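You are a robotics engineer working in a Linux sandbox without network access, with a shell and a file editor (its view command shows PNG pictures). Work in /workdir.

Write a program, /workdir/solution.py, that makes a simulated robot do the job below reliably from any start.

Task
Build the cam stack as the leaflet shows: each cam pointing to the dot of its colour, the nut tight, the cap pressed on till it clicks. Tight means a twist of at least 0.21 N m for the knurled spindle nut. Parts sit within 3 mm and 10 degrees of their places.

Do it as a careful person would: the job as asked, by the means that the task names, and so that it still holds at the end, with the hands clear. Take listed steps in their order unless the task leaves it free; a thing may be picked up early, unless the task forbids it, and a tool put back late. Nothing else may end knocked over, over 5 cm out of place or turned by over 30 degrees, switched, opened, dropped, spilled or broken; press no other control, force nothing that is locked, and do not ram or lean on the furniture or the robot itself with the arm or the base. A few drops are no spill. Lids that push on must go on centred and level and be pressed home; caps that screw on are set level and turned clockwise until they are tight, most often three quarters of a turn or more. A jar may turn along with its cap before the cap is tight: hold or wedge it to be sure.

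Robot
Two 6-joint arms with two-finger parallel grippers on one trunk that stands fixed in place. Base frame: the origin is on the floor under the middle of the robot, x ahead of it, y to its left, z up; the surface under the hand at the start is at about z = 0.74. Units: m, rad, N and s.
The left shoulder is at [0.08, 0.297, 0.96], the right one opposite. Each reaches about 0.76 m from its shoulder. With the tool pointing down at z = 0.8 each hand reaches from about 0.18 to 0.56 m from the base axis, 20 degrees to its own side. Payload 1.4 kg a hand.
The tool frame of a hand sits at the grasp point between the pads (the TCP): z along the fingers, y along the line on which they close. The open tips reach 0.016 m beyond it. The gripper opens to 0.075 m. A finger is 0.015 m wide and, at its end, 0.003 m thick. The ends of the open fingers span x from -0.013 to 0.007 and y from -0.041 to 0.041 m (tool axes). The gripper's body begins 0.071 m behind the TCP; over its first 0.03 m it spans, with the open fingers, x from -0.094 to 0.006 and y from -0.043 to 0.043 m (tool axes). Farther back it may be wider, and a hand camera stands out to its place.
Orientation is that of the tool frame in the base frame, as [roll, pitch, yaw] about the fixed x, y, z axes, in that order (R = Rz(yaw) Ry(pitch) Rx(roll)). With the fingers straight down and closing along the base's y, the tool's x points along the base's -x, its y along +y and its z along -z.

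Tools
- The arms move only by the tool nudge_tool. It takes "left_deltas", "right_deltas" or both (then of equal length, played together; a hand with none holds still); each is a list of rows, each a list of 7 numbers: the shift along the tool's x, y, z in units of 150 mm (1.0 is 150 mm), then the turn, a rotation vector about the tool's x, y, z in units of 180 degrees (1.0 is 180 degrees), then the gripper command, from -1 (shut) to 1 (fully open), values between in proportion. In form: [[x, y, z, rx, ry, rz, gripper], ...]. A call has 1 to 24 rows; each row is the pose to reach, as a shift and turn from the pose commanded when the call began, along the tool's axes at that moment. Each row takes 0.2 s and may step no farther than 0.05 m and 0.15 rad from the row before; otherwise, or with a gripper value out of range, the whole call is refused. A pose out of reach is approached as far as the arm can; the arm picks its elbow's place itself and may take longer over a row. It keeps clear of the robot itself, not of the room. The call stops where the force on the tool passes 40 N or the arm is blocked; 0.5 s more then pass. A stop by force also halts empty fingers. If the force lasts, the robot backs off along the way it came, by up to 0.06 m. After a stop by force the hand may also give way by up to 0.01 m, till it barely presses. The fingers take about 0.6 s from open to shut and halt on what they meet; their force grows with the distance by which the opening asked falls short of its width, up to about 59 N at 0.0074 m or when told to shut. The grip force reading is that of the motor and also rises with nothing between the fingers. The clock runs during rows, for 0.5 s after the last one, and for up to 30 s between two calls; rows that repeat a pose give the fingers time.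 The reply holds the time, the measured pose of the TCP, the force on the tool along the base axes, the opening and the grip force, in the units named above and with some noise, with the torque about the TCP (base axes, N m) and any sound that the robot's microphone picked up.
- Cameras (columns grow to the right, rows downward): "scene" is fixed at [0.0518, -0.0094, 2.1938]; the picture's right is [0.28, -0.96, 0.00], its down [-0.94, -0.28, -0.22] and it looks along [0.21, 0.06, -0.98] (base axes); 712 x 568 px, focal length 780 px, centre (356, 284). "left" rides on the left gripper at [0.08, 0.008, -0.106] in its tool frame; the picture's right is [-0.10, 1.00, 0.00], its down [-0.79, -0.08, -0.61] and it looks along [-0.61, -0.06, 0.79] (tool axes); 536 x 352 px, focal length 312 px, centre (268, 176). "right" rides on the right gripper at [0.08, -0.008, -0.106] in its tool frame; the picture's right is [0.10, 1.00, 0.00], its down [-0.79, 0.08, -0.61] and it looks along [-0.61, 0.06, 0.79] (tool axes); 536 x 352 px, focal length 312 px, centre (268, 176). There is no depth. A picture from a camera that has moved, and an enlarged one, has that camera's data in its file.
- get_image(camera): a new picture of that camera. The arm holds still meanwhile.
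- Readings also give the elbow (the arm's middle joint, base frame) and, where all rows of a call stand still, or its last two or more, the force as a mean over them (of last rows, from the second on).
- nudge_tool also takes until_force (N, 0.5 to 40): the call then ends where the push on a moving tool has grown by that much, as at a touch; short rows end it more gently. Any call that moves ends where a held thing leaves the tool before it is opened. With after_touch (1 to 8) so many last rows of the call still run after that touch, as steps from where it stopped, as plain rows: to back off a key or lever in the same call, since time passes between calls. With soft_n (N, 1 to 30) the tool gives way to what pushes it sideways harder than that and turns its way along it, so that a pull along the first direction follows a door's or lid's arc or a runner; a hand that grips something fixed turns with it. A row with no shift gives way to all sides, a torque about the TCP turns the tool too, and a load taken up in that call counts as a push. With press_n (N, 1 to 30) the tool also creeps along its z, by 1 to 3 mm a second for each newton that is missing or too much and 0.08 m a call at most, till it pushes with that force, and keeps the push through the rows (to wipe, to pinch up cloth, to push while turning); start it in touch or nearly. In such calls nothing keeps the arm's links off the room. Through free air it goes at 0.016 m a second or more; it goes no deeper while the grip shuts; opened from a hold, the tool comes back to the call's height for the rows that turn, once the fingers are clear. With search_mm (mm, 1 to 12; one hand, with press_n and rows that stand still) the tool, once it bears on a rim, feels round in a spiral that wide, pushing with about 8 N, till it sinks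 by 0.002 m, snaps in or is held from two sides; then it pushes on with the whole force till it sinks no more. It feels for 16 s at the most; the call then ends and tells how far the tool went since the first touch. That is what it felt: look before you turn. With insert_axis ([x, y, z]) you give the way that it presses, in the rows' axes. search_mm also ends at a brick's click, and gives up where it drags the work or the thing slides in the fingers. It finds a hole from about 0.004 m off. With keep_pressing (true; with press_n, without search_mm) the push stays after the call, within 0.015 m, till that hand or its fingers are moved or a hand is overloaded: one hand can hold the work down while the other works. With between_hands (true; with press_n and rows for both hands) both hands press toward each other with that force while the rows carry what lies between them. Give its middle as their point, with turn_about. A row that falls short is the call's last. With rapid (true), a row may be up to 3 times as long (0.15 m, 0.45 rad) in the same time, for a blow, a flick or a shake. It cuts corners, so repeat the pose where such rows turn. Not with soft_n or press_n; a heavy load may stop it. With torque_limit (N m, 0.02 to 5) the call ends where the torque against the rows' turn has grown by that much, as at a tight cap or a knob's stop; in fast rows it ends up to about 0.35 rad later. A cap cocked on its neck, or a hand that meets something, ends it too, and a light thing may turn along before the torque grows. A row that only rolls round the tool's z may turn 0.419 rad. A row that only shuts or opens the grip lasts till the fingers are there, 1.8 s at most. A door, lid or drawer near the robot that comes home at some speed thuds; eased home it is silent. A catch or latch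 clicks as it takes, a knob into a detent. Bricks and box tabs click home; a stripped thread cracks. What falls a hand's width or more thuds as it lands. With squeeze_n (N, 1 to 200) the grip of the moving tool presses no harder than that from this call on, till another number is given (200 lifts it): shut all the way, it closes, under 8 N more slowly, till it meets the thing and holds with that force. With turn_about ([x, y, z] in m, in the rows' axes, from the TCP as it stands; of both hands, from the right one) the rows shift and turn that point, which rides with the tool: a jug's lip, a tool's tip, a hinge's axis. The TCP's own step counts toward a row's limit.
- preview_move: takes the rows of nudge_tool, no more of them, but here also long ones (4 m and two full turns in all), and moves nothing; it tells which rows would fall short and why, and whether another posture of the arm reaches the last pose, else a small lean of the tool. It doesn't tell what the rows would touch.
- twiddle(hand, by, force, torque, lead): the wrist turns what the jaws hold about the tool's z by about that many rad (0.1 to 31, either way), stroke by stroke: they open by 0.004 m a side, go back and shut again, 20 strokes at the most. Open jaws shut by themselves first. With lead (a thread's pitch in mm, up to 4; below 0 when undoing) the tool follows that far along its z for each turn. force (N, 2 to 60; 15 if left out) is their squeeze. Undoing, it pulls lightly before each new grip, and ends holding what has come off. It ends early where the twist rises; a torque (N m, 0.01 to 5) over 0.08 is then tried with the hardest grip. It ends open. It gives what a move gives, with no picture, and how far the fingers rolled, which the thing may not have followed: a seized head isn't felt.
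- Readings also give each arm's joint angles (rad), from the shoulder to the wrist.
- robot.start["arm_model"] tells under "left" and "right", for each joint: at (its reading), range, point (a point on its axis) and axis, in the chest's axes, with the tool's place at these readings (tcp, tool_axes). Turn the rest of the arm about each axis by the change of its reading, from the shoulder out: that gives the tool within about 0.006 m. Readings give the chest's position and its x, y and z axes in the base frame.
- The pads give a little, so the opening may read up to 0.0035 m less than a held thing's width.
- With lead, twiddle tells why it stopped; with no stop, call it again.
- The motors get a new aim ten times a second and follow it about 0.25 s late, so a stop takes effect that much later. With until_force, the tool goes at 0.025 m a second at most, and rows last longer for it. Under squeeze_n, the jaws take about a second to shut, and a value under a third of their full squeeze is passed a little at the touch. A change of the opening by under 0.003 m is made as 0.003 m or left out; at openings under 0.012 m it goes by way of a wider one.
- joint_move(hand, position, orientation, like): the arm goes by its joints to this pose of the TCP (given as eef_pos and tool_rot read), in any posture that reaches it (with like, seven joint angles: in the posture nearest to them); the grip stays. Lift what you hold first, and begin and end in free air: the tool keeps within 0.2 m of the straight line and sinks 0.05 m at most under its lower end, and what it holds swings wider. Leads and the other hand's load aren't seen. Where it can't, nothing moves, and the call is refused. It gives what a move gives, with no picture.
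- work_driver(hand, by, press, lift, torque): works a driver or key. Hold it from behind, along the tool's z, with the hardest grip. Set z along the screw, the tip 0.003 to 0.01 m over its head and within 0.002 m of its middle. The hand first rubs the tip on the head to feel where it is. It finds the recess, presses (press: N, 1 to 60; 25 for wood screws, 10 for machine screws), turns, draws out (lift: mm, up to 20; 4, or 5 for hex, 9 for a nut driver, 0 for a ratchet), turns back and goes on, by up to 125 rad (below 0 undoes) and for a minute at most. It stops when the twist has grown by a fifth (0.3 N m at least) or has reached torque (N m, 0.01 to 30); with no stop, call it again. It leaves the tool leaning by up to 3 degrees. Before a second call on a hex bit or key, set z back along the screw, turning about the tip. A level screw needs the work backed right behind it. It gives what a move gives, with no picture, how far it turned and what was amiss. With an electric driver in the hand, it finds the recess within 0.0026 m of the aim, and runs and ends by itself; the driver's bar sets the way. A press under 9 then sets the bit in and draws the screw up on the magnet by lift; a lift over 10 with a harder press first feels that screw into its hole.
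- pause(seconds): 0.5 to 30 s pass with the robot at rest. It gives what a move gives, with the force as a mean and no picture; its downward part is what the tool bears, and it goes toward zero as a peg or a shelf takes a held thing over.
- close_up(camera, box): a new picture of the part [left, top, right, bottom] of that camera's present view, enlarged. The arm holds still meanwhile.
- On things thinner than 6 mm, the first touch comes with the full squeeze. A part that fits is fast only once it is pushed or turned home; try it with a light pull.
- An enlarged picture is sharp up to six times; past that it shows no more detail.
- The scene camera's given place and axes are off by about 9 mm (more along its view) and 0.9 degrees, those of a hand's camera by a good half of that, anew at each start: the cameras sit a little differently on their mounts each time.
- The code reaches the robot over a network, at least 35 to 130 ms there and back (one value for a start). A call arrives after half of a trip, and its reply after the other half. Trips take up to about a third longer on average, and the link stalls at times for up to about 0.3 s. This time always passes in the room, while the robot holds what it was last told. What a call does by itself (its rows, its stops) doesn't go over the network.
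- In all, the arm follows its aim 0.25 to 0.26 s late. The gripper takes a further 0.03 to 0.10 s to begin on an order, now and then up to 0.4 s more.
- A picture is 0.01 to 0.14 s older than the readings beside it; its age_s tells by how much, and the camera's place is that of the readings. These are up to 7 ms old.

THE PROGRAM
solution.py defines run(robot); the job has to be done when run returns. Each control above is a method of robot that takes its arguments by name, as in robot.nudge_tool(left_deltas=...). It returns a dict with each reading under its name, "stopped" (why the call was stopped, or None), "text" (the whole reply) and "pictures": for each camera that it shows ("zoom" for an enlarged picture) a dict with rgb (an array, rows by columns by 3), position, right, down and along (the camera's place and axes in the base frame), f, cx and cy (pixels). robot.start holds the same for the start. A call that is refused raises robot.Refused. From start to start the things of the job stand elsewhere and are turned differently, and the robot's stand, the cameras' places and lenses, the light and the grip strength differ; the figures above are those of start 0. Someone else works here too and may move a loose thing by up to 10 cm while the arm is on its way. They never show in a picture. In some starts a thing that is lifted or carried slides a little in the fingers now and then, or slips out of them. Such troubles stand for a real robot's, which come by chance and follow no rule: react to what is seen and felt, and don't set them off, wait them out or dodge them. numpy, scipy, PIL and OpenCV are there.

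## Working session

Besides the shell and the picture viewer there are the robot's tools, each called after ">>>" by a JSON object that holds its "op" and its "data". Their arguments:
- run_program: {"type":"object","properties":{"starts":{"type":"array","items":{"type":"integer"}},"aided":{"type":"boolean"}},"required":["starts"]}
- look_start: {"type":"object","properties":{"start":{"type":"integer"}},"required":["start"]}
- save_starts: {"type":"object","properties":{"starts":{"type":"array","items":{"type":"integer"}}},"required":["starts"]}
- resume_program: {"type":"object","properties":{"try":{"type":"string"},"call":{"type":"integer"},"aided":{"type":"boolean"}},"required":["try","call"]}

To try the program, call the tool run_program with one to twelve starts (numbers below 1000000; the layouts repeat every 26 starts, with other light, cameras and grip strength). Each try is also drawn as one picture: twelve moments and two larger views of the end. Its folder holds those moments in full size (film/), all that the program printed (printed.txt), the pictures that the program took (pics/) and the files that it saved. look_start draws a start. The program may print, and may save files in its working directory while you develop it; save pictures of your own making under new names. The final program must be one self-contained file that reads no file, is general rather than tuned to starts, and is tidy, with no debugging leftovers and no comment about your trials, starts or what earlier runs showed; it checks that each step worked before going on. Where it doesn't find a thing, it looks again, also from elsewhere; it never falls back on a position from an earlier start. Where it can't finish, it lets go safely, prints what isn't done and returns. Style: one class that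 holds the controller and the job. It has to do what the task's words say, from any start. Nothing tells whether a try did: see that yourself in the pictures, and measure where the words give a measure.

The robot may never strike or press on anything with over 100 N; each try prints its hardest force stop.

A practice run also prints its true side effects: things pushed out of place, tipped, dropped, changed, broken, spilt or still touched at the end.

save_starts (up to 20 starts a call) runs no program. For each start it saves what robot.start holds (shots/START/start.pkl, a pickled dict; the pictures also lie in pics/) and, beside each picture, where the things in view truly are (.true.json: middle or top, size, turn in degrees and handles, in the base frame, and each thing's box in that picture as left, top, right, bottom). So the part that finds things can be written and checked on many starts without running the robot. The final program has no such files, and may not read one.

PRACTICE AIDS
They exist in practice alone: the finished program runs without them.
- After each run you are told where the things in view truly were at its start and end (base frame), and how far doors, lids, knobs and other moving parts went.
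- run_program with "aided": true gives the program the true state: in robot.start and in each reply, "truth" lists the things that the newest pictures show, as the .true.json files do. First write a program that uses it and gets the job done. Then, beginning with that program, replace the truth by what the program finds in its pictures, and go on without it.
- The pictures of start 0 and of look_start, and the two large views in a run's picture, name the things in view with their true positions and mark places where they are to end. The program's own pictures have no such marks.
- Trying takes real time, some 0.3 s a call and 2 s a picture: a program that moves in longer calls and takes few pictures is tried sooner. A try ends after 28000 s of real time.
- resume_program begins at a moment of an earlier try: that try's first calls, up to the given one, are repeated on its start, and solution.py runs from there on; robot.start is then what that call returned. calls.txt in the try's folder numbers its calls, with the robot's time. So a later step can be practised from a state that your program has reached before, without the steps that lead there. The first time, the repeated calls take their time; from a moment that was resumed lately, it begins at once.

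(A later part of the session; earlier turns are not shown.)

```bash
cd /workdir/dev; cat g.py
```

```text
    # ------------------------------------------------------- keeping clear of things

    @staticmethod
    def hand_balls(opening):
        """Balls (x, y, z, radius) that fill the hand, in tool axes."""
        balls = []
        for z, back, thick in FIN:
            radius = thick / 2
            count = int((7 - back - thick) / max(thick, 3)) + 2
            balls += [[x, side * (opening / MM / 2 + radius), z, radius]
                      for x in np.linspace(back + radius, 7 - radius, count) for side in (1, -1)]
        balls += [[x, y, -82, 22] for x in (-76, -55, -34, -13) for y in (-26, 0, 26)]
        balls += [[-44, 0, z, 40] for z in (-125, -160, -195)] + [[80, 0, -106, 20], [45, 0, -115, 15]]
        return np.array(balls) * MM

    def obstacles(self, arm, spare=()):
        """Boxes (pose, three half sizes) and cylinders (pose, radius and half height) that the arm has to avoid."""
        if self.bare is None:
            return [(frame([0.55, 0, TABLE]), (0.2, 1, PIN_TOP + 0.01)), (frame([0, 0, TABLE]), (1, 1, 0.05))] + BODY
        things = [(frame([0, 0, TABLE - 1]), (2, 2, 1))] + [(board, BOARD + [0.001, 0.001, 0]) for board in self.boards] + BODY
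        things += [(self.tool(other) @ frame([-0.02, 0, -0.1]), (0.11, 0.12)) for other in self.arms if other is not arm]
        bodies = [(part.kind, part.pose) for part in self.parts if not any(part is other for other in spare)]
        if 'stand' not in spare:
            things += [(self.stand, size) for size in ((STAND_RADIUS, DECK), (0.008, HEX_TOP), (0.005, PIN_TOP))]
            bodies += [(kind, self.stand @ seat) for kind, seat in self.stacked]
        for kind, pose in bodies:
            things.append((pose, (kind.radius, kind.half)))
            if kind.keyed:
                things.append((pose @ frame([0.02, 0, 0]), (0.011, kind.half)))
        return things

    @staticmethod
    def distances(points, things):
        """How far each point lies outside the nearest of the things."""
        nearest = np.full(points.shape[:-1], np.inf)
        for pose, size in things:
            local = np.abs(apply(inverse(pose), points))
            if len(size) == 2:
                local = np.stack([np.hypot(local[..., 0], local[..., 1]), local[..., 2]], axis=-1)
            beyond = local - size
            nearest = np.minimum(nearest, np.linalg.norm(np.maximum(beyond, 0), axis=-1) + np.minimum(beyond.max(axis=-1), 0))
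        return nearest

    def clearance(self, arm, path, things, opening=None, loaded=True):
        """The room around the hand, its load and the forearm at each of the joint positions."""
        balls = self.hand_balls(arm.opening if opening is None else opening)
        if loaded and arm.held is not None:
            shape = arm.held.kind.shape
            balls = np.vstack([balls, np.c_[apply(arm.held.grasp, shape.points[::23]), np.zeros(len(shape.points[::23]))]])
        points = []
        for joints in path:
            pose, _, links = self.chain(arm, joints + self.bias(arm))
            points.append(np.vstack([apply(pose, balls[:, :3]), np.linspace(links[2], links[3], 5), links[4]]))
        return (self.distances(np.array(points), things) - np.r_[balls[:, 3], [0.055] * 6]).min(axis=1)

    def travel(self, arm, goal):
        """Goes to the joint position through free air, by way of raised positions where the direct way is too close."""
        things = self.obstacles(arm)
        ends = self.clearance(arm, [arm.joints, goal], things)
        routes = [np.array([arm.joints, arm.joints + first, goal + last, goal]) for first in LIFTS for last in LIFTS]
        routes = [route for route in routes if min(self.room(arm, joints) for joints in route[1:3]) > -0.01]
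        best, most = None, -np.inf
        for route in sorted(routes, key=lambda route: np.linalg.norm(np.diff(route, axis=0) * LEVERS, axis=1).sum()):
            path = np.vstack([np.linspace(a, b, int(np.linalg.norm((b - a) * LEVERS) / 0.015) + 2)[1:] for a, b in zip(route, route[1:])])
            away = np.linalg.norm((path[:, None] - route[[0, -1]]) * LEVERS, axis=2)
            wanted = np.minimum((ends - 0.003 + 0.15 * away).min(axis=1), 0.035)
            spare = (self.clearance(arm, path, things) - wanted).min()
            if spare > most:
                best, most = path, spare
            if spare >= 0:
                break
        if most < -0.012:
            raise Trouble('the %s arm has no free way' % arm.name)
        if not self.follow(arm, best):
            raise Trouble('the %s arm was stopped on its way' % arm.name)

    def park(self, arm):
        rest = self.solve(arm, frame(REST * [1, arm.sign, 1], DOWN))
        if np.abs(rest - arm.joints).max() > 0.15:
            self.travel(arm, rest)

    def take_turn(self, arm):
        """Clears the way for this arm and makes it the working one."""
        for other in self.arms:
            if other is not arm:
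                self.park(other)
        self.hand = arm

    # ---------------------------------------------------------------- looking about

    def face(self, arm, point, distance, swing=0.0):
        """Moves the camera to where it shows the point above the fingers. Tells whether there is such a place."""
        lens = self.lens(arm)
        ahead = lens[:3, 3] + np.outer(distance * np.array([1, 1.15, 1.3, 1.5]), lens[:3, :3] @ unit(np.array([0, -0.28, 1])))
        azimuth = heading(point - SHOULDER * [1, arm.sign, 1]) + swing
        options = []
        for k, turn, tilt in itertools.product(range(4), np.arange(-40, 41, 20) * DEG, np.arange(-16, 50, 8) * DEG):
            rotation = aimed(azimuth + turn, tilt)
            joints = self.solve(arm, frame(point - rotation @ ahead[k], rotation), 0.1)
            if joints is not None:
                options.append((0.2 * k + abs(turn) + abs(tilt) + self.strain(arm, joints), joints))
        things = self.obstacles(arm)
        for _, joints in sorted(options, key=lambda option: option[0]):
            if self.clearance(arm, [joints], things)[0] > 0.03:
                self.travel(arm, joints)
                return True
        return False

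    def scan(self, arm):
        """Pictures of all of the table that the arm can reach."""
        self.take_turn(arm)
        views = []
        for reach, bearing in SCAN:
            point = SHOULDER * [1, arm.sign, 0] + TABLE * UP + rot_z(arm.sign * bearing * DEG) @ [reach, 0, 0]
            if self.face(arm, point, 0.34):
                views.append(self.look(arm))
        return views

    def see_stand(self, arm):
        """Measures the stand from where the hand is, searching the whole view if it has been moved."""
        return self.track_stand([self.look_at_stand(arm, self.stand)]) or self.sight_stand(arm)

    def study_stand(self, arm, views):
        """Finds the stand in the views and looks at it from three sides, which shows the arm's errors."""
        sightings = [found for found in map(self.spot_stand, views) if found is not None]
        if not sightings:
            return False
        place, seen = max(sightings, key=lambda found: found.score * found.seen).pose[:3, 3], 0
        for swing in (0, 60 * DEG, -60 * DEG):
            if self.face(arm, place + 0.03 * UP, 0.3, swing) and (self.see_stand(arm) if seen else self.sight_stand(arm)):
                place, seen = self.stand[:3, 3], seen + 1
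        return seen >= 2

    def survey(self):
        """Finds the stand, the boards and all loose parts."""
        views, found = [], False
        for arm in self.arms:
            own = self.scan(arm)
            if self.bare is None:
                self.calibrate_camera(arm, own)
            views += own
            found |= self.study_stand(arm, views)
        if not found:
            raise Trouble('the stand is not to be seen')
        views = [self.refresh(view) for view in views]
        self.map_table(views)
        self.list_parts(views)

    # ------------------------------------------------------------------ planning

    def seat(self):
        """The kind of the next part and where it belongs on the stand."""
        name = ORDER[len(self.stacked)]
        kind = self.kinds['cam' if name in DOTS else name]
        height = kind.half + (PIN_TOP - CAP_DEPTH if name == 'cap' else STEP + sum(2 * below.half for below, _ in self.stacked))
        return kind, frame(height * UP, rot_z(60 * DEG * DOTS.index(name) if kind.keyed else 0))

    @staticmethod
    def face_up(kind, grasp):
        """The grasp, with a part that has two like faces taken to show its upper one to the hand."""
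        return grasp @ frame(rotation=rot_x(np.pi)) if kind.flips and grasp[2, 2] > 0 else grasp

    @staticmethod
    def pinched(grasp):
        """Whether the fingers close on a part's faces and not across its diameter."""
        return abs(grasp[1, 2]) > 0.7

    def contact(self, kind, turn):
        """The line on a part that the pads should cover with the tool turned so against it, and the part's width there."""
        if self.pinched(turn.T):
            return np.outer(np.linspace(0.009, 0.002, 10) - kind.radius, turn[:, 2]), 2 * kind.half
        return np.outer(np.linspace(*kind.band, 10), UP), 2 * kind.radius

    @staticmethod
    def slant(grasp):
        """How far the fingers point outward from straight down while the part that they hold is level."""
        return np.arctan2(-grasp[0, 2], -grasp[2, 2])

    def strain(self, arm, joints):
        """A cost that grows toward the ends of the joints' ranges and with the stretch of the arm."""
        if joints is None:
            return np.inf
        return np.sum(0.03 / np.minimum(joints - arm.limits[:, 0], arm.limits[:, 1] - joints)) + 0.06 * (self.stretch(joints) ** 2 - 1)

    def over_stand(self, grasp, yaw, height):
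        """The tool's pose that holds a part on the spindle's axis."""
        return self.stand @ frame(height * UP, rot_z(yaw)) @ inverse(grasp)

    def lowest(self, grasp):
        """How far down the spindle the next part can be guided before the pin meets the gripper's body."""
        return max(self.seat()[1][2, 3], PIN_TOP - (grasp[2, 3] + 0.056) / max(-grasp[2, 2], 0.7))

    def plan_place(self, arm, grasp, margin=0.09):
        """The cost of bringing the next part onto the spindle in this grasp, and the best yaw for it."""
        kind, seat = self.seat()
        grasp = self.face_up(kind, grasp)
        slant, best = self.slant(grasp), (np.inf, None)
        if not -20 * DEG < slant < 42 * DEG or abs(grasp[1, 2]) > 0.35:
            return best
        ahead = heading(self.stand[:3, 3] - SHOULDER * [1, arm.sign, 1]) - self.errors[-1] - heading(grasp[1, :3]) + np.pi / 2
        for yaw in [heading(seat[:3, 0])] if kind.keyed else ahead + np.array([0, -35, 35]) * DEG:
            heights = (PIN_TOP + kind.half + HOVER, self.lowest(grasp))
            cost = max(self.strain(arm, self.solve(arm, self.over_stand(grasp, yaw, height), margin)) for height in heights)
            best = min(best, (cost + (slant / (35 * DEG)) ** 2, yaw), key=lambda option: option[0])
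        return best

    def resting(self, kind, pose):
        """The pose that a part let go on the table falls into, and the cost of that fall and of the regrasps it leaves."""
        axis = pose[:3, 2]
        rests = [(UP, 0, 55), (-UP, 0, 55)] if kind.flips else [(UP, 0, 35), (unit(axis * [1, 1, 0] + 1e-9), 1, 22), (-UP, 2, 35)]
        cost, way = min(((REGRASP * more + 2 * (angle_between(axis, way) / (limit * DEG)) ** 4, way) for way, more, limit in rests),
                        key=lambda option: option[0])
        rest = frame(pose[:3, 3], turn_onto(axis, way) @ pose[:3, :3])
        return raised(rest, self.support(rest[:3, 3]) - apply(rest, kind.shape.points[::7])[:, 2].min()), cost

    def detour(self, kind, grasp):
        """What it costs to set a part down from this grasp and pick it up again."""
        if self.pinched(grasp):
            return REGRASP + 0.7
        slant = self.slant(grasp)
        rests = [(0, 0, 55), (180, 0, 55)] if kind.flips else [(0, 0, 35), (90, 1, 22), (-90, 1, 22), (180, 2, 35)]
        return REGRASP + min(REGRASP * more + 2 * (max(abs(wrap(slant - (turn + 8) * DEG)) / DEG - 36, 0) / limit) ** 2 for turn, more, limit in rests)

    @staticmethod
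    def backed(pose, distance):
        """The tool drawn back and up from the pose, in the plane of its fingers."""
        return frame(pose[:3, 3] + distance * unit(UP - pose[2, 1] * pose[:3, 1] - pose[:3, 2]), pose[:3, :3])

    def snug(self, arm, part, turn):
        """The best place for the tool, turned so against the part, where the pads cover its side and the hand is clear."""
        band, span = self.contact(part.kind, turn)
        opening = span + GAPE
        line = SEATS[:, None] + (band - band.mean(axis=0)) @ turn
        inside = np.minimum(np.minimum(FINGER[5, 2] - line[..., 2], 0.6 * (FINGER[4, 0] - line[..., 0])), 0.7 * (line[..., 0] - line[..., 2] + 0.0205))
        cover = np.clip(inside / 0.002, 0, 1).mean(axis=1)
        places = apply(part.pose, band.mean(axis=0) - SEATS @ turn.T)
        rotation, balls = part.pose[:3, :3] @ turn, self.hand_balls(opening)
        things = self.obstacles(arm, [part])
        near = [thing for thing in things if self.distances(places[0], [thing]) < 0.15]
        room = (self.distances(places[:, None] + balls[:, :3] @ rotation.T, near) - balls[:, 3]).min(axis=1)
        costs = 2 * (1 - cover) + np.linalg.norm(SEATS - PAD, axis=1) / 0.02 + 0.3 * (0.0015 / np.maximum(room, 1e-5)) ** 2
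        k = np.argmin(np.where(cover > 0.45, costs, np.inf))
        pose = frame(places[k], rotation)
        path = [self.solve(arm, self.backed(pose, distance)) for distance in np.linspace(0, APPROACH, 5)]
        if room[k] < 0.0005 or any(joints is None for joints in path) or self.clearance(arm, path, things, opening, False).min() < 0:
            return None
        return Record(arm=arm, pose=pose, span=span, opening=opening, hover=path[-1], cost=costs[k])

    def plan_pick(self, part, present=None):
        """The best way to grip the part; it favours the posture that the present arm is in."""
        kind, options, worths = part.kind, [], {}
        ways = [(tilt, 0) for tilt in range(-176, 181, 4)] + [(90, 90), (90, -90)] * kind.flips
        for azimuth, (tilt, twist) in itertools.product(range(0, 360, 10), ways):
            askew = abs(np.sin(azimuth * DEG)) * (kind.keyed and not twist)
            if askew > 0.51:
                continue
            turn = aimed(azimuth * DEG, tilt * DEG) @ rot_z(twist * DEG)
            hold = frame(self.contact(kind, turn)[0].mean(axis=0) - turn @ PAD, turn)
            pose = part.pose @ hold
            if pose[2, 2] > -0.55 or pose[2, 0] > 0.68 or abs(pose[2, 1]) > 0.6:
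                continue
            for arm in self.arms:
                joints = self.solve(arm, pose, 0.07)
                if joints is not None:
                    key = arm.name, tilt, azimuth * kind.keyed
                    if key not in worths:
                        worths[key] = min(self.plan_place(arm, inverse(hold))[0], self.detour(kind, inverse(hold)))
                    cost = worths[key] + self.strain(arm, joints) + 3 * pose[2, 1] ** 2 + 0.5 * askew ** 2
                    if present is not None:
                        cost += min(np.linalg.norm(spin_of(pose[:3, :3] @ self.tool(arm)[:3, :3].T)), 0.6) if arm is present else 1
                    options.append((cost, arm, turn))
        best = None
        for cost, arm, turn in sorted(options, key=lambda option: option[0]):
            if best is not None and cost + 0.3 > best.cost:
                break
            plan = self.snug(arm, part, turn)
            if plan is not None and (best is None or cost + plan.cost < best.cost):
                best, plan.cost = plan, cost + plan.cost
        return best

    def free_spots(self, arm, spare=()):
        """The table's cells, and how far each lies from the nearest thing or from what is not bare table."""
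        under = np.linalg.norm(GRID - self.stand[:2, 3], axis=2) < STAND_RADIUS + 0.012
        self.bare |= under
        bare = cv2.morphologyEx(self.bare.astype(np.uint8), cv2.MORPH_CLOSE, np.ones((13, 13)))
        cells = np.dstack([GRID, np.full(GRID.shape[:2], TABLE + 0.006)])
        return cv2.distanceTransform(bare, cv2.DIST_L2, 5) * CELL, self.distances(cells, self.obstacles(arm, spare)[1:])

    def plan_stage(self, arm):
        """Where and how to set the held part down so that it can be picked up better: the tool's pose and the part's."""
        kind, grasp = arm.held.kind, arm.held.grasp
        shoulder = SHOULDER[:2] * [1, arm.sign]
        costs = ((np.linalg.norm(GRID - shoulder, axis=2) - 0.3) / 0.1) ** 2 + (0.06 / np.maximum(np.minimum(*self.free_spots(arm)), 1e-3)) ** 4
        costs += 0.5 * np.linalg.norm(GRID - self.stand[:2, 3], axis=2)
        options, things = [], self.obstacles(arm)
        balls = self.hand_balls(arm.held.span + GAPE)
        leans = [(0, 45), (0, -45)] if self.pinched(grasp) else [(tilt, 0) for tilt in range(-42, 55, 3)]
        for _ in range(3):
            spot, rent = GRID.reshape(-1, 2)[costs.argmin()], costs.min()
            costs[np.linalg.norm(GRID - spot, axis=2) < 0.08] = np.inf
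            for swing, (tilt, roll) in itertools.product(np.arange(-90, 91, 30) * DEG, np.radians(leans)):
                rotation = aimed(heading(spot - shoulder) + swing, tilt, roll)
                bottom = (apply(grasp, kind.shape.points[::7]) @ rotation[2]).min()
                drop = max(bottom - (balls[:, :3] @ rotation[2] - balls[:, 3]).min(), 0)
                pose = frame([*(spot - rotation[:2] @ grasp[:3, 3]), TABLE + 0.0015 + drop - bottom], rotation)
                path = [self.solve(arm, raised(pose, height), 0.07) for height in (0, APPROACH / 2, APPROACH)]
                if all(joints is not None for joints in path):
                    rest, cost = self.resting(kind, pose @ grasp)
                    cost += 0.3 * rent + (drop / 0.004) ** 2 + self.strain(arm, path[0]) + angle_between(rest[:3, 2], (pose @ grasp)[:3, 2])
                    options.append((cost, pose, rest, path))
        best, tried = None, 0
        for cost, pose, rest, path in sorted(options, key=lambda option: option[0]):
            if tried == 6 or best is not None and cost + 2.5 > best[0]:
                break
            if self.clearance(arm, path, things, arm.held.span + GAPE, False).min() > 0.001:
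                again, tried = self.plan_pick(Record(kind=kind, pose=rest)), tried + 1
                if again is not None and (best is None or cost + again.cost < best[0]):
                    best = cost + again.cost, pose, rest
        if best is None:
            raise Trouble('there is no place to set the %s down' % kind.name)
        return best[1:]

    def plan_drag(self):
        """Where the stand should be for both hands to reach over it, as near as a straight slide can bring it."""
        here = self.stand[:2, 3]
        edge, room = self.free_spots(self.arms[0], ['stand'])
        reach = [np.maximum(np.linalg.norm(GRID - SHOULDER[:2] * [1, arm.sign], axis=2) - 0.425, 0) for arm in self.arms]
        costs = (reach[0] / 0.03) ** 2 + (reach[1] / 0.045) ** 2 + np.linalg.norm(GRID - here, axis=2) + (np.maximum(0.36 - GRID[..., 0], 0) / 0.02) ** 2
        costs += (0.02 / np.maximum(room - STAND_RADIUS, 0.005)) ** 2 + np.where(edge > STAND_RADIUS + 0.006, 0, 100)
        start = np.rint((here - GRID[0, 0]) / CELL).astype(int)
        for cell in np.transpose(np.unravel_index(np.argsort(costs, axis=None), costs.shape)):
            if costs[tuple(cell)] > costs[tuple(start)] - 0.6 or np.linalg.norm(cell - start) * CELL < 0.02:
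                return None
            way = tuple(np.rint(np.linspace(start, cell, 30)).astype(int).T)
            if room[way].min() >= min(STAND_RADIUS + 0.012, room[tuple(start)] - 0.002):
                return GRID[tuple(cell)]

    def plan_tow(self, goal, only=None):
        """The arm, and its poses at both ends, that hold the spindle lowest down while it slides to the goal."""
        options, way = [], np.r_[goal - self.stand[:2, 3], 0]
        way += TOW_LAG * unit(way)
        for arm, swing, tilt in itertools.product([only] if only else self.arms, np.arange(0, 360, 30) * DEG, np.arange(35, 66, 5) * DEG):
            rotation, things = aimed(self.errors[-1] + swing, tilt), self.obstacles(arm)
            for height in np.arange(0.04, 0.11, 0.005):
                start = frame(self.stand[:3, 3] + height * UP - rotation @ [-0.004, 0, 0.002], rotation)
                end = frame(start[:3, 3] + way, rotation)
                entry = frame(start[:3, 3] - 0.05 * unit(rotation[:, 2] * [1, 1, 0]), rotation)
                path = [self.solve(arm, pose, 0.08) for pose in (start, entry, end, end @ inverse(start) @ entry)]
                if any(joints is None for joints in path):
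                    break
                if min(self.clearance(arm, path[:2], things, 0.045).min(),
                       self.clearance(arm, [*np.linspace(path[0], path[2], 6), path[3]], self.obstacles(arm, ['stand']), 0.045).min() - 0.008) > 0.004:
                    askew = np.abs(np.cross(rotation[:, 2], unit(way))[2])
                    options.append((height / 0.02 + askew + max(self.strain(arm, joints) for joints in path), arm, entry, start, end))
                    break
        if not options:
            raise Trouble('the stand is out of reach')
        return min(options, key=lambda option: option[0])[1:]
```

```bash
cd /workdir/dev; cat job.py end.py
```

```text
    # ------------------------------------------------------------ handling parts

    def draw_back(self, arm, targets):
        """Leaves a tight place along the first of these straight ways that is within reach."""
        for target in targets:
            if self.line(arm, target) is not None:
                return self.glide(arm, target)
        return False

    def rise(self, arm, height):
        tool = self.tool(arm)
        home = unit((SHOULDER * [1, arm.sign, 1] - tool[:3, 3]) * [1, 1, 0])
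        return self.draw_back(arm, [frame(tool[:3, 3] + height * (UP + share * home), tool[:3, :3]) for share in (0, 0.15, 0.5, 1)])

    def check_stand(self, arm, swing=0.0):
        """Takes a look at the whole stand, and searches the table if it has gone."""
        self.take_turn(arm)
        if not (self.face(arm, self.stand[:3, 3] + 0.03 * UP, 0.27, swing) and self.see_stand(arm) or self.study_stand(arm, self.scan(arm))):
            raise Trouble('the stand is not to be seen')

    def bring_stand(self):
        """Slides the stand to where both hands can reach down over its spindle."""
        for _ in range(5):
            goal = self.plan_drag()
            if goal is None:
                break
            arm = self.plan_tow(goal)[0]
            self.check_stand(arm)
            goal = self.plan_drag()
            if goal is not None:
                self.tow(arm, *self.plan_tow(goal, arm)[1:])
                self.check_stand(arm)
        self.berth = self.stand[:2, 3]

    def tow(self, arm, entry, start, end):
        """Grips the spindle from the side and slides the stand along, unless it has been moved meanwhile."""
        stand = self.stand
        arm.opening = 0.045
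        self.travel(arm, self.solve(arm, entry))
        if not self.track_stand([self.look(arm)]) or np.linalg.norm(gap(self.stand, stand)[:2]) > 0.01:
            return
        self.glide(arm, self.stand @ inverse(stand) @ start)
        self.set_grip(arm, 0)
        if arm.width > 0.008:
            before = self.tool(arm)
            self.glide(arm, end, 0.008)
            self.follow(arm, [arm.joints])
            self.errors[-3:-1] += (self.tool(arm) - before)[:2, 3]
        self.forget([-3, -2, -1], [0.01, 0.01, 0.15])
        self.set_grip(arm, 0.045)
        self.draw_back(arm, [frame(self.tool(arm)[:3, 3] + entry[:3, 3] - start[:3, 3], self.tool(arm)[:3, :3])])
        arm.opening = OPEN

    def settle(self, view, part):
        """Learns the hand's height from a part that rests on the table or a board, and notes where the part is."""
        lowest = apply(part.found.pose, part.kind.shape.points)[:, 2].min()
        expected = raised(part.found.pose, apply(part.pose, part.kind.shape.points)[:, 2].min() - lowest)
        self.learn([view], part.found, 'table', expected, np.array([1, 1, 0.0005, 1, 1, 1]))
        part.pose = part.guesses[part.kind.name].pose = self.set_down(view, part.kind, part.found.pose)

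    def fit_boards(self, view):
        for k, board in enumerate(self.boards):
            belief = np.diag(np.array([0.005, 0.005, 1e-4, 1e-4, 1e-4, 0.015]) ** -2)
            found = self.fit([view], self.board_shape(), board, (10, 7, 5, 3, 2), prior=(board, belief))
            if found.score > 0.3 and found.seen > 0.05:
                self.boards[k] = found.pose

    def inspect(self, arm, part):
        """Takes a near look at a listed part and lists what is really there."""
        view = self.look(arm)
        self.fit_boards(view)
        self.parts = [other for other in self.parts if other is not part]
        seen = self.identify(view, self.middle(part), self.kinds, 0.02)
        if seen.merit > 0.42:
            self.settle(view, seen)
            self.fit_boards(view)
            self.note_part(seen)
            return seen
        self.look_around(arm, self.middle(part))
        return None

    def wanted(self):
        """The listed part to take next; of like parts the one nearest to the stand."""
        names = ORDER[len(self.stacked):]
        parts = [part for name, part in zip(names, self.allot()) if name == names[0] and part is not None]
        return min(parts, key=lambda part: np.linalg.norm(part.pose[:3, 3] - self.stand[:3, 3]), default=None)

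    def fetch(self):
        """Finds the next part and picks it up."""
        arm = seen = None
        for attempt in range(9):
            part = self.wanted()
            if part is None:
                self.parts = []
                self.survey()
                continue
            plan = self.plan_pick(part, arm if part is seen else None)
            if plan is None:
                arm = self.arms[int(part.pose[1, 3] < 0)]
                self.take_turn(arm)
                self.face(arm, self.middle(part), 0.2, (attempt % 3 - 1) * 45 * DEG)
            else:
                away = np.linalg.norm((plan.hover - plan.arm.joints) * LEVERS)
                arm = plan.arm
                arm.opening = plan.opening
                self.take_turn(arm)
                self.travel(arm, plan.hover)
                if part is seen and away < 0.1 and self.pick(part, plan):
                    return
            seen = self.inspect(arm, part)
        raise Trouble('the %s could not be picked up' % ORDER[len(self.stacked)])

    def look_closely(self, arm, kind, pose):
        return self.look(arm, apply(pose, kind.shape.points[::9]), 22)

    def refit(self, view, kind, pose, prior=ROUGH_PRIOR):
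        """Fits a part that is near the pose, and searches more widely if it does not fit well there."""
        found = self.fit([view], kind.shape, pose, (10, 7, 5, 3, 2, 1.5, 1.2), prior=(pose, prior))
        if found.score < 0.62:
            other = self.search(view, kind, apply(pose, kind.shape.middle), lying=view.arm.held is None)
            if other.score * other.merit > found.score + 0.05:
                return other
        return found

    def pick(self, part, plan):
        """Goes down to the part, grips it and lifts it. Tells whether the hand holds it."""
        arm, kind = plan.arm, part.kind
        self.glide(arm, self.backed(plan.pose, 0.022))
        view = self.look_closely(arm, kind, part.pose)
        part.found = self.refit(view, kind, part.pose)
        plan = None
        if part.found.score > 0.35:
            if self.unchecked:
                part.pose = part.found.pose
            else:
                self.settle(view, part)
            plan = self.snug(arm, part, self.squared(part.pose[:3, :3].T @ self.tool(arm)[:3, :3]))
        if plan is None:
            self.glide(arm, self.backed(self.tool(arm), APPROACH - 0.022))
            return False
        self.glide(arm, self.backed(plan.pose, 0.005), 0.012)
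        self.trim(arm, self.backed(plan.pose, 0.005), PAD, np.array([0.001, 0.001, 0.002, 0.03, 0.03, 0.04]), 2)
        self.glide(arm, plan.pose, 0.008)
        self.trim(arm, plan.pose, PAD, np.array([0.0012, 0.0012, 0.0008, 0.04, 0.04, 0.05]), 2)
        self.set_grip(arm, 0)
        grasp, span = inverse(self.tool(arm)) @ part.pose, plan.span
        grasp[1, 3] = 0
        if abs(arm.width + 0.001 - span) < 0.005:
            arm.held = Record(kind=kind, span=span, grasp=self.face_up(kind, grasp), name=ORDER[len(self.stacked)], tint=part.tint)
            self.parts = [other for other in self.parts if other is not part]
        else:
            self.set_grip(arm, plan.opening)
        self.rise(arm, APPROACH)
        return arm.held is not None

    def squared(self, turn):
        """The nearest turn of the tool, in a part's axes, that closes along the part's axis or square to it."""
        return turn_onto(turn[:, 1], turn[:, 1] * (UP if self.pinched(turn.T) else 1 - UP)) @ turn

    def measure_held(self, arm, view=None):
        """Measures how the part sits in the fingers."""
        held = arm.held
        if arm.width < held.span / 2:
            raise Trouble('the %s slipped out' % held.name)
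        if self.pinched(held.grasp):
            return False
        view = view or self.look_closely(arm, held.kind, self.tool(arm) @ held.grasp)
        tool = self.tool(arm, view.joints)
        axes = np.kron(np.eye(2), tool[:3, :3])
        found = self.refit(view, held.kind, tool @ held.grasp, axes @ np.diag(np.array([0.003, 0.002, 0.003, 0.03, 0.2, 0.2]) ** -2) @ axes.T)
        if found.score > 0.3:
            held.grasp = self.face_up(held.kind, inverse(tool) @ found.pose)
        return found.score > 0.3

    def let_go(self, arm):
        self.follow(arm, [arm.joints])
        self.set_grip(arm, arm.width + GAPE + 0.002)
        arm.held = None

    def stage(self, arm):
        """Sets the held part down on a free spot, from where it can be gripped better."""
        kind = arm.held.kind
        pose, rest = self.plan_stage(arm)
        self.travel(arm, self.solve(arm, raised(pose, APPROACH)))
        self.glide(arm, raised(pose, 0.008), 0.015)
        self.glide(arm, raised(pose, -0.001), 0.005)
        part = Record(kind=kind, pose=rest, merit=1.0, tint=arm.held.tint)
        self.let_go(arm)
        self.note_part(Record(**vars(part), guesses={kind.name: part}))
        self.draw_back(arm, [self.backed(self.tool(arm), APPROACH)])

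    # ------------------------------------------------------------------ stacking

    def line_up(self, arm, azimuth, height, allowed, offset):
        """Brings the held part onto the spindle's axis at the height, by sight. Returns the tool's pose for that."""
        kind, seat = self.seat()
        for _ in range(4):
            held = self.tool(arm) @ arm.held.grasp
            view = self.look(arm, np.r_[apply(held, kind.shape.points[::9]), apply(self.stand, [[0, 0, PIN_TOP], [0, 0, min(seat[2, 3], 0.08)]])], 18)
            if not (self.measure_held(arm, view) and self.track_stand([view])):
                raise Trouble('the %s or the spindle is not where it should be' % arm.held.name)
            grasp = arm.held.grasp
            yaw = heading(seat[:3, 0]) if kind.keyed else azimuth - heading(grasp[1, :3])
            target = moved(self.over_stand(grasp, yaw, height) @ grasp, offset) @ inverse(grasp)
            error = gap(target @ grasp, self.tool(arm) @ grasp)
            if np.abs(error / allowed).max() > 3:
                self.glide(arm, target, 0.01)
            self.trim(arm, target, grasp[:3, 3], allowed, 8)
            if np.linalg.norm(error[:3]) < 0.015 and np.linalg.norm(error[3:]) < 0.08:
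                break
        return target

    def height_on_stand(self, arm):
        return (self.tool(arm) @ arm.held.grasp)[2, 3] - TABLE

    def slide_to(self, arm, pose, height):
        """Moves the held part along the spindle to the height, keeping the pose otherwise. Returns the height reached."""
        self.glide(arm, raised(pose, TABLE + height - (pose @ arm.held.grasp)[2, 3]), 0.006, free=False)
        return self.height_on_stand(arm)

    def slip_over(self, arm, azimuth, ledge, allowed):
        """Eases the held part past a ledge of the spindle, lining it up anew each time that it catches."""
        level = ledge + arm.held.kind.half
        for offset in RETRIES:
            pose = self.line_up(arm, azimuth, level + 0.0035, allowed, offset)
            if self.slide_to(arm, pose, level - 0.009) < level - 0.0042:
                return pose
            self.slide_to(arm, pose, level + 0.006)
        raise Trouble('the %s does not go onto the spindle' % arm.held.name)

    def place(self, arm, yaw):
        """Guides the held part over the pin and down the spindle as far as the hand can go."""
        kind = arm.held.kind
        azimuth = yaw + heading(arm.held.grasp[1, :3])
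        self.travel(arm, self.solve(arm, self.over_stand(arm.held.grasp, yaw, PIN_TOP + kind.half + HOVER)))
        fine = np.array([0.0007, 0.0007, 0.0018, 0.02, 0.02, 0.015 if kind.keyed else 0.1])
        if kind.name in ('cam', 'ring'):
            self.slide_to(arm, self.slip_over(arm, azimuth, PIN_TOP, 2 * fine), HEX_TOP + kind.half + 0.005)
        pose = self.slip_over(arm, azimuth, HEX_TOP if kind.name in ('cam', 'ring') else PIN_TOP, fine)
        self.slide_to(arm, pose, THREAD_TOP + kind.half if kind.name == 'nut' else self.lowest(arm.held.grasp))

    def sight_height(self, arm, heights):
        """Looks for the next part on the spindle near each of the heights. Returns its pose on the stand, or None."""
        kind, seat = self.seat()
        poses = [self.stand @ raised(seat, height - seat[2, 3]) for height in heights]
        view = self.look(arm, np.vstack([apply(pose, kind.shape.points[::9]) for pose in poses]), 22)
        belief = np.diag(np.array([0.0007, 0.0007, 0.003, 0.03, 0.03, 0.1]) ** -2)
        found = max((self.fit([view], kind.shape, pose, (6, 4, 3, 2, 1.5), [(self.assembly, self.stand)], (pose, belief))
                     for pose in poses), key=lambda found: found.score)
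        return inverse(self.stand) @ found.pose if found.score > 0.36 else None

    def find_on_spindle(self, arm):
        """Where the next part is on the stand, be it in its place or higher up, or None."""
        kind, seat = self.seat()
        ledge = LEDGES[kind.name] + kind.half
        ladder = np.r_[np.arange(seat[2, 3], ledge, 0.005), ledge]
        for swing in (0, 45 * DEG, -45 * DEG):
            self.check_stand(arm, swing)
            for heights in [ladder] if kind.name in ('nut', 'cap') else [ladder[:1], ladder]:
                pose = self.sight_height(arm, heights)
                if pose is not None:
                    return pose
        return None

    def in_place(self, pose):
        kind, seat = self.seat()
        error = np.abs(gap(seat, pose))
        return error[:3].max() < 0.003 and (error[5] < 10 * DEG or not kind.keyed)

    def add_to_assembly(self):
        kind, seat = self.seat()
        self.stacked.append((kind, seat))
        self.unchecked = False
        whole, part, turn = self.assembly, kind.shape, int(round(heading(seat[:3, 0]) / DEG))
        outer = np.linalg.norm(part.points[:, :2], axis=1) > 0.9 * kind.radius
        added = dict(points=apply(seat, part.points), length=part.length, trust=part.trust, creased=part.creased,
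                     **{name: getattr(part, name) @ seat[:3, :3].T for name in ('tangents', 'left', 'right')})
        for name, values in added.items():
            setattr(whole, name, np.concatenate([getattr(whole, name), values[outer]]))
        whole.slabs += [(low + seat[2, 3], high + seat[2, 3], np.full(360, -1), np.roll(rim, turn)) for low, high, _, rim in part.slabs]

    def take_off(self, arm, pose):
        """Lifts a part that has not gone home off the spindle."""
        part = Record(kind=self.seat()[0], pose=self.stand @ pose, tint=None)
        plan = self.plan_pick(part, arm)
        if plan is None:
            raise Trouble('the %s cannot be taken off the spindle' % ORDER[len(self.stacked)])
        self.take_turn(plan.arm)
        plan.arm.opening = plan.opening
        self.travel(plan.arm, plan.hover)
        self.pick(part, plan)

    # ------------------------------------------------------------ the nut and the cap

    def upright(self, arm, height, swing=0.0, lean=None):
        """The tool over the spindle with its fingertips at the height, swung round from the way its arm points."""
        rotation = aimed(heading(self.stand[:3, 3] - SHOULDER * [1, arm.sign, 1]) + swing, arm.lean if lean is None else lean)
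        return frame(self.stand[:3, 3] + height * UP - rotation @ TIP, rotation)

    def straddle(self, height, radius):
        """Brings a hand down round the spindle, open and as upright as its reach allows. Returns its arm."""
        def cost(arm, lean, height, swings):
            return (lean / 0.3) ** 2 + max(self.strain(arm, self.solve(arm, self.upright(arm, height, swing, lean))) for swing in swings)

        leans = np.arange(0, 31, 3) * DEG
        arm, lean = min(itertools.product(self.arms, leans[:8]), key=lambda option: cost(*option, height, (-SWING, 0, SWING)))
        above = min(leans[leans >= lean], key=lambda lean: cost(arm, lean, PIN_TOP + 0.025, [0]))
        if np.isinf(cost(arm, above, PIN_TOP + 0.025, [0]) + cost(arm, lean, height, (-SWING, 0, SWING))):
            raise Trouble('the stand is out of reach')
        self.take_turn(arm)
        arm.opening, arm.lean = 2 * radius + GAPE + 0.002, lean
        self.travel(arm, self.solve(arm, self.upright(arm, PIN_TOP + 0.025, 0, above)))
        if not self.track_stand([self.look_at_stand(arm, self.stand)]):
            raise Trouble('the stand has been moved')
        self.glide(arm, self.upright(arm, height), 0.012)
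        return arm

    def swivel(self, arm, height, swing, free=False):
        """Swings the upright hand round the spindle. Returns the twist that it then bears, clockwise."""
        start = spin_of(self.tool(arm)[:3, :3] @ self.upright(arm, height)[:3, :3].T)[2]
        swings = np.linspace(start, swing, int(abs(swing - start) / 0.07) + 2)[1:]
        path = [self.solve(arm, self.upright(arm, height, swing), 0.0) for swing in swings]
        if any(joints is None for joints in path) or not self.follow(arm, path, 0.036, free):
            raise Trouble('the hand cannot turn the nut')
        return self.reply[arm.name + '_moment'][2]

    def take_nut(self, arm, height, swing, look):
        """Grips the nut afresh, at this swing of the hand. Returns the height of its middle."""
        kind = self.kinds['nut']
        if arm.opening < 2 * kind.radius:
            self.set_grip(arm, 2 * kind.radius + GAPE + 0.002)
        self.swivel(arm, height, swing, True)
        self.jostle(0.03)
        if look:
            if not self.see_stand(arm):
                raise Trouble('the stand is not where it should be')
            pose = self.sight_height(arm, [height])
            height = height if pose is None else pose[2, 3]
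        self.trim(arm, self.upright(arm, height, swing), PAD, np.array([0.002, 0.002, 0.0013, 0.03, 0.03, 0.2]), 3)
        self.set_grip(arm, 0)
        if abs(arm.width + 0.001 - 2 * kind.radius) > 0.002:
            raise Trouble('the fingers missed the nut')
        return height

    def run_down(self, arm, height):
        """Turns the nut on, stroke by stroke, until it meets the stack. Returns the height of its middle."""
        home = self.seat()[1][2, 3]
        for stroke in range(30):
            height = self.take_nut(arm, height, SWING, stroke % 4 == 0)
            for swing in np.linspace(SWING, -SWING, 2 if height > home + 1.6 * PITCH else 7)[1:]:
                twist = self.swivel(arm, height, swing)
                if twist > np.median(self.idle) + 0.08 and height < home + 2.5 * PITCH:
                    return height
                self.idle.append(twist)
            height = max(height - PITCH * SWING / np.pi, home - 0.001)
        raise Trouble('the nut does not run down')

    def tighten(self, arm, height):
        """Turns the nut in small steps while pressing the stand onto the table. Returns the twist that it reached."""
        self.take_nut(arm, height, 30 * DEG, False)
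        self.press(arm, HOLD_DOWN)
        twists = []
        for swing in np.arange(26, -40, -4) * DEG:
            twists.append(self.swivel(arm, height, swing) - np.median(self.idle))
            if twists[-1] > TWIST:
                break
            if sum(twist > 0.6 * TWIST for twist in twists) in (5, 8):
                self.press(arm, arm.push + 3)
        self.press(arm, 0)
        return max(twists)

    def screw_nut(self, height):
        """Screws the nut down from this height and tightens it."""
        arm = self.straddle(height, self.kinds['nut'].radius)
        twist = self.tighten(arm, self.run_down(arm, height))
        self.withdraw(arm)
        self.jostle(0.1)
        self.check_stand(arm)
        return twist > 0.85 * TWIST

    def withdraw(self, arm):
        """Lets go of what is on the spindle and rises clear of the pin."""
        self.let_go(arm)
        self.jostle(0.015)
        self.rise(arm, TABLE + PIN_TOP + 0.045 - self.tool(arm)[2, 3])
        arm.opening = OPEN

    def press_cap(self, arm):
        """Pushes the held cap down harder and harder until it clicks."""
        self.sounds = ''
        for force in range(6, 34, 4):
            self.press(arm, force)
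            if 'snap' in self.sounds and force > 12:
                break
        self.press(arm, 0)
        self.clicked = 'snap' in self.sounds

    # ------------------------------------------------------------------- the job

    def deliver(self, arm):
        """Puts the held part on the spindle, or sets it down for a better grip."""
        self.measure_held(arm)
        cost, yaw = self.plan_place(arm, arm.held.grasp, 0.06)
        if cost > REGRASP:
            return self.stage(arm)
        self.unchecked = True
        self.place(arm, yaw)
        if arm.held.name == 'cap':
            self.press_cap(arm)
        self.withdraw(arm)

    def check_step(self, arm):
        """Looks where the part has come to rest, and finishes the step or takes the part off again."""
        kind = self.seat()[0]
        if self.clicked:
            return self.add_to_assembly()
        pose = self.find_on_spindle(arm)
        if pose is None:
            self.unchecked = False
            self.look_around(arm, self.stand[:3, 3])
            raise Trouble('the %s is not on the spindle' % kind.name)
        if kind.name == 'nut' and pose[2, 3] < THREAD_TOP + kind.half + 0.004:
            if not self.screw_nut(pose[2, 3]):
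                raise Trouble('the nut is not tight')
        elif not self.in_place(pose):
            self.take_off(arm, pose)
            raise Trouble('the %s did not go home' % kind.name)
        self.add_to_assembly()

    def advance(self):
        """Takes the job one move further."""
        if self.hand.held is not None:
            self.deliver(self.hand)
        elif self.unchecked:
            self.check_step(self.hand)
        else:
            if np.linalg.norm(self.stand[:2, 3] - self.berth) > 0.02:
                self.bring_stand()
            self.fetch()

    def look_around(self, arm, place):
        """Lists the parts that lie near the place."""
        arm.opening = OPEN
        for swing in (-35 * DEG, 35 * DEG):
            if self.face(arm, place, 0.32, swing):
                self.list_parts([self.look(arm)])

    def get_clear(self, arm):
        """After a setback: eases off, keeps hold of what is still in the fingers, and rises into free air."""
        self.press(arm, 0)
        if arm.held is not None and arm.width < arm.held.span / 2:
            arm.held, self.lost = None, self.tool(arm)[:3, 3] * [1, 1, 0] + TABLE * UP
        if arm.held is None and arm.opening < arm.width + 0.004:
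            self.set_grip(arm, arm.width + GAPE)
        place = self.tool(arm)[:3, 3]
        above = PIN_TOP + 0.045 if np.linalg.norm((place - self.stand[:3, 3])[:2]) < 0.04 else 0.08
        if place[2] < TABLE + above:
            self.rise(arm, TABLE + above - place[2])

    def recover(self):
        """Takes stock after a setback: where the stand is, and where a part that slipped out has fallen."""
        self.get_clear(self.hand)
        if self.bare is None:
            return self.survey()
        self.check_stand(self.hand)
        if self.lost is not None:
            self.look_around(self.hand, self.lost)
            self.lost = None

    def finish(self):
        """Sets down whatever is still held and takes both hands away."""
        self.get_clear(self.hand)
        if self.hand.held is not None:
            self.stage(self.hand)
        for arm in self.arms:
            arm.opening = OPEN
            self.park(arm)

    def attempt(self, action):
        """Runs the action and tells whether it went through."""
        try:
            action()
        except Exception as trouble:
            print('Setback: %s.' % trouble)
            return False
        return True

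    def run(self):
        sound, setbacks, moves = self.attempt(self.survey), 0, {}
        while len(self.stacked) < len(ORDER) and setbacks < SETBACKS and moves.setdefault(len(self.stacked), 0) < MOVES:
            moves[len(self.stacked)] += 1
            setbacks += not sound
            sound = self.attempt(self.advance if sound else self.recover)
        self.attempt(self.finish)
        left = ORDER[len(self.stacked):]
        print('Not done: %s.' % ', '.join(left) if left else 'The cam stack is built.')


def run(robot):
    CamStacker(robot).run()
```

```bash
cd /workdir/dev; cat dbg.py s2.py o12.py o13.py ed.py
```

```text
import pickle, time, traceback, functools
from PIL import Image
np.set_printoptions(precision=1, suppress=True, linewidth=200)
class Spy:
    def __init__(s, robot):
        s.r = robot; s.start = robot.start; s.Refused = robot.Refused; s.last = robot.start.get('truth'); s.n = 0; s.t = 0
    def __getattr__(s, name):
        def call(**k):
            r = getattr(s.r, name)(**k); s.n += 1; s.t = r.get('time', s.t)
            if r.get('truth'): s.last = r['truth']
            if r.get('stopped'): log('  STOPPED', s.n, r['stopped'])
            for line in r.get('text', '').split('\n'):
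                if 'out of reach' in line: log('  REACH', s.n, line[:200])
                if name == 'nudge_tool' and not line.startswith(('left', 'right', 'chest', 'time', 'stop')): log('  TEXT', s.n, line[:150])
            return r
        return call
LOG = open('log.txt', 'w')
def log(*a):
    print(*a, file=LOG, flush=True)
def slim(view):
    return dict(rgb=view.rgb, f=view.f, centre=view.centre, pose=view.pose, free=np.packbits(view.free), arm=view.arm.name, joints=view.joints, cast=view.arm.cast)
def six(e):
    return '[%.1f %.1f %.1f|%.1f %.1f %.1f]' % (*(e[:3] * 1e3), *(e[3:] / DEG))
class Dbg(CamStacker):
    truths = []
    def say(s, *a): log('%4d' % s.robot.n, *a)
    def snap(s, view, items, tag, others=()):
        im = np.ascontiguousarray(view.rgb).astype(np.uint8).copy()
        for shape, pose in items:
            idx, rim = s.visible(shape, pose, view.pose[:3, 3], others)
            px, n, l, j, ins = s.outline(view, shape, pose, idx)
            for p, r in zip(px[ins], rim[ins]): cv2.circle(im, tuple(np.rint(p * 16).astype(int)), 8, (255, 0, 255) if r else (0, 255, 255), -1, cv2.LINE_AA, 4)
        cv2.putText(im, '%d %s' % (s.robot.n, tag), (3, 14), 0, .5, (255, 255, 255))
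        Image.fromarray(im).save('d%04d_%s.jpg' % (s.robot.n, tag.split()[0]), quality=85)
    def drive(s, arm, aims, **o):
        ok = super().drive(arm, aims, **o)
        if np.abs(arm.joints - aims[-1]).max() > 0.12 and not arm.push: s.say('  ASTRAY', len(aims), (arm.joints - aims[-1]) / DEG, [l for l in s.reply['text'].split('\n') if not l.startswith(('left_', 'right_', 'chest'))])
        return ok
    def checkpoint(s, tag):
        state = {k: v for k, v in vars(s).items() if k not in ('robot', 'reply', 'last_view', 'verbose', 'setbacks')}
        for k in s.kinds.values(): k.t, k.templates = k.templates, None
        ts = [vars(k).pop('t') for k in s.kinds.values()]
        pickle.dump(state, open('ck_%04d_%s.pkl' % (s.robot.n, tag), 'wb'))
        for k, t in zip(s.kinds.values(), ts): k.templates = t
    @classmethod
    def restore(cls, robot, path):
        s = cls.__new__(cls); vars(s).update(pickle.load(open(path, 'rb'))); s.robot = Spy(robot); s.reply = robot.start
        for k, new in zip(s.kinds.values(), s.make_kinds().values()): k.templates = new.templates
        vars(s).setdefault('idle', [0.09] * 2)
        for a in s.arms: vars(a).setdefault('lean', 0); a.held and vars(a.held).setdefault('span', 2 * a.held.kind.radius)
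        s.robot.n = int(path.split('ck_')[-1][:4]); return s
    def advance(s):
        s.checkpoint('%d%s' % (len(s.stacked), 'h' if s.hand.held else 'u' if s.unchecked else '')); super().advance()
    def recover(s):
        s.checkpoint('%dr' % len(s.stacked)); super().recover()
    def attempt(s, action):
        def wrapped():
            try: action()
            except Exception as e:
                s.say('SETBACK', repr(e), ' < '.join(f.name for f in traceback.extract_tb(e.__traceback__)[:0:-1]))
                if not isinstance(e, Trouble): log(traceback.format_exc())
                s.setbacks = getattr(s, 'setbacks', 0) + 1
                if s.setbacks > 5: raise SystemExit
                raise
        return super().attempt(wrapped)
    def add_to_assembly(s):
        super().add_to_assembly()
        s.say('DONE', ORDER[len(s.stacked) - 1], 't %.0f' % s.robot.t)
        if len(s.stacked) < 14 and s.last_view is not None:
            look = s.look; s.look = lambda *a: s.last_view; s.negative = True
            kind, seat = s.seat(); ledge = LEDGES[kind.name] + kind.half
            try: s.sight_height(s.hand, np.r_[np.arange(seat[2, 3], min(ledge, seat[2, 3] + 0.012), 0.005)])
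            finally: del s.look; s.negative = False
    negative = False
    last_view = None
    def map_table(s, views):
        first = s.bare is None
        super().map_table(views)
        if first:
            pickle.dump(dict(views=[slim(v) for v in views], errors=s.errors, doubt=s.doubt, truths=s.truths, start=s.robot.start, joints=[a.joints for a in s.arms]), open('state.pkl', 'wb'))
    def look(s, arm, points=None, pad=12):
        v = super().look(arm, points, pad); s.truths.append(s.robot.last); s.last_view = v; return v
    def learn(s, views, found, target, expected=None, loose=np.zeros(6)):
        e = gap(found.pose, s.stand if target == 'stand' else expected)
        ok = super().learn(views, found, target, expected, loose)
        s.say('   learn', views[0].arm.name, target, '%.2f/%.2f' % (found.score, found.seen), six(e), '' if ok else 'REJECTED')
        if target == 'stand': s.snap(views[0], [(s.assembly, s.stand)] + s.screens(views[0].arm), 'stand %.2f' % found.score, s.screens(views[0].arm))
        return ok
    def track_stand(s, views, pose=None):
        ok = super().track_stand(views, pose)
        if not ok: s.say('   track FAILED'); s.snap(views[0], [(s.assembly, s.stand)], 'trackfail')
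        return ok
    def refit(s, view, kind, pose, prior=ROUGH_PRIOR):
        f = super().refit(view, kind, pose, prior)
        s.say('   refit', kind.name, '%.2f' % f.score, six(gap(f.pose, pose))); s.snap(view, [(kind.shape, f.pose)], 'refit %.2f' % f.score); return f
    def identify(s, view, point, names, slack, pixels=None):
        p = super().identify(view, point, names, slack, pixels)
        if pixels is None:
            s.say('  identify', ' '.join('%s %.2f' % (n, g.merit) for n, g in p.guesses.items()), (s.middle(p) - point) * 1e3, 'tilt %.0f' % (np.arccos(p.pose[2, 2]) / DEG))
            s.snap(view, [(p.kind.shape, p.found.pose)] + [(s.board_shape(), b) for b in s.boards], 'ident %s %.2f' % (p.kind.name, p.merit))
        return p
    def pick(s, part, plan):
        s.say(' pick', part.kind.name, plan.arm.name, 'cost %.1f tilt %.0f span %.0f elbow %.2f' % (plan.cost, np.arcsin(-plan.pose[2, 0]) / DEG, plan.span * 1e3, s.solve(plan.arm, plan.pose, -1)[2]), part.pose[:3, 3] * 1e3)
        ok = super().pick(part, plan); s.say(' picked', ok, 'width %.1f' % (plan.arm.width * 1e3), plan.arm.held.grasp[:3, 3] * 1e3 if ok else ''); return ok
    def stage(s, arm):
        s.say(' stage'); super().stage(arm)
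    def tow(s, arm, *a):
        s.say(' tow', arm.name, s.stand[:2, 3] * 1e3, s.plan_drag() * 1e3); super().tow(arm, *a); s.say(' towed', s.stand[:2, 3] * 1e3)
    def place(s, arm, yaw):
        s.say(' place', arm.held.name, arm.name, 'slant %.0f' % (s.slant(arm.held.grasp) / DEG), arm.held.grasp[:3, 3] * 1e3); super().place(arm, yaw)
    def line_up(s, arm, *a):
        n = s.robot.n; pose = super().line_up(arm, *a); g = arm.held.grasp
        s.say('  lined', s.robot.n - n, six(gap(s.tool(arm) @ g, pose @ g))); return pose
    def slide_to(s, arm, pose, height):
        h = super().slide_to(arm, pose, height); g = arm.held.grasp; e = gap(s.tool(arm) @ g, pose @ g); e[2] = h - height
        s.say('  slid to %.1f' % (height * 1e3), six(e), 'F', s.reply[arm.name + '_wrist_force'][2]); return h
    def sight_height(s, arm, heights):
        fit = s.fit; last = []
        s.fit = lambda *a, **k: (last.append((a, fit(*a, **k))), last[-1][1])[1]
        try: pose = super().sight_height(arm, heights)
        finally: del s.fit
        a, f = max(last, key=lambda x: x[1].score); s.say(('neg ' if s.negative else '') + ('ON SPINDLE' if pose is not None else 'not on spindle'), ORDER[len(s.stacked)], '%.2f' % f.score, six(gap(inverse(s.stand) @ f.pose, s.seat()[1])))
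        if not s.negative: s.snap(a[0][0], [(a[1], f.pose)], 'seat %.2f' % f.score, [(s.assembly, s.stand)])
        return pose
    def swivel(s, arm, height, swing, free=False):
        t = super().swivel(arm, height, swing, free)
        if not free: s.say('  swivel %.0f twist %.2f push %.0f/%.0f' % (swing / DEG, t, arm.push, s.reply[arm.name + '_wrist_force'][2]), six(gap(s.tool(arm), s.upright(arm, height, swing))))
        return t
    def tighten(s, arm, height):
        t = super().tighten(arm, height); s.say('TIGHTENED %.2f idle %.2f %s lean %.0f' % (t, np.median(s.idle), arm.name, arm.lean / DEG)); return t
    def truth(s, *names):
        return ' '.join('%s %s yaw %.0f tilt %.0f;' % (t['name'][-6:], np.array(t['centre']) * 1e3, t['yaw'], t['tilt']) for t in s.robot.last or [] if any(n in t['name'] for n in names))
    verbose = False
    def follow(s, arm, path, pace=0.035, free=True, **o):
        j0, lag = arm.joints.copy(), arm.aim - arm.joints
        ok = super().follow(arm, path, pace, free, **o)
        if s.verbose: s.say('      ask', np.rint((path[-1] - j0) * 1e3).astype(int), 'err', np.rint((arm.joints - path[-1]) * 1e3).astype(int), 'lag0', np.rint(lag * 1e3).astype(int))
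        return ok
def run(robot):
    t0 = time.time()
    J = Dbg(Spy(robot))
    try: J.run()
    except SystemExit: pass
    print('stacked', len(J.stacked), 'real %.0f' % (time.time() - t0))
exec(open('lib.py').read())
import pickle,sys,glob
np.set_printoptions(precision=3,suppress=True,linewidth=200)
def ck(f):
    J=CamStacker.__new__(CamStacker); vars(J).update(pickle.load(open(f,'rb'))); return J
if __name__=='__main__':
  for f in sys.argv[1:]:
    J=ck(f); a=J.arms[1]; print(f[-14:], J.errors[18:24], J.errors[24:30], J.errors[-3:], (J.tool(a)@a.held.grasp)[:3,3] if a.held else '')
from o12 import *
import time
J=ck('../runs/036_start0/'+[f for f in sorted(__import__('os').listdir('../runs/036_start0')) if f.startswith('ck_0246')][-1])
for a in J.arms: a.lean=0
part=J.wanted(); t=time.time(); plan=J.plan_pick(part); print(part.pose, time.time()-t, plan)
arm=plan.arm; arm.held=Record(kind=part.kind,span=plan.span,grasp=J.face_up(part.kind,inverse(plan.pose)@part.pose)); J.parts=[p for p in J.parts if p is not part]
t=time.time(); print(J.plan_place(arm,arm.held.grasp)); print(*J.plan_stage(arm),time.time()-t,sep='\n')
def sub(f,a,b,n=1):
    f='/workdir/dev/'+f
    s=open(f).read(); assert s.count(a)>=1,(f,a); open(f,'w').write(s.replace(a,b) if n==0 else s.replace(a,b,n))
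```

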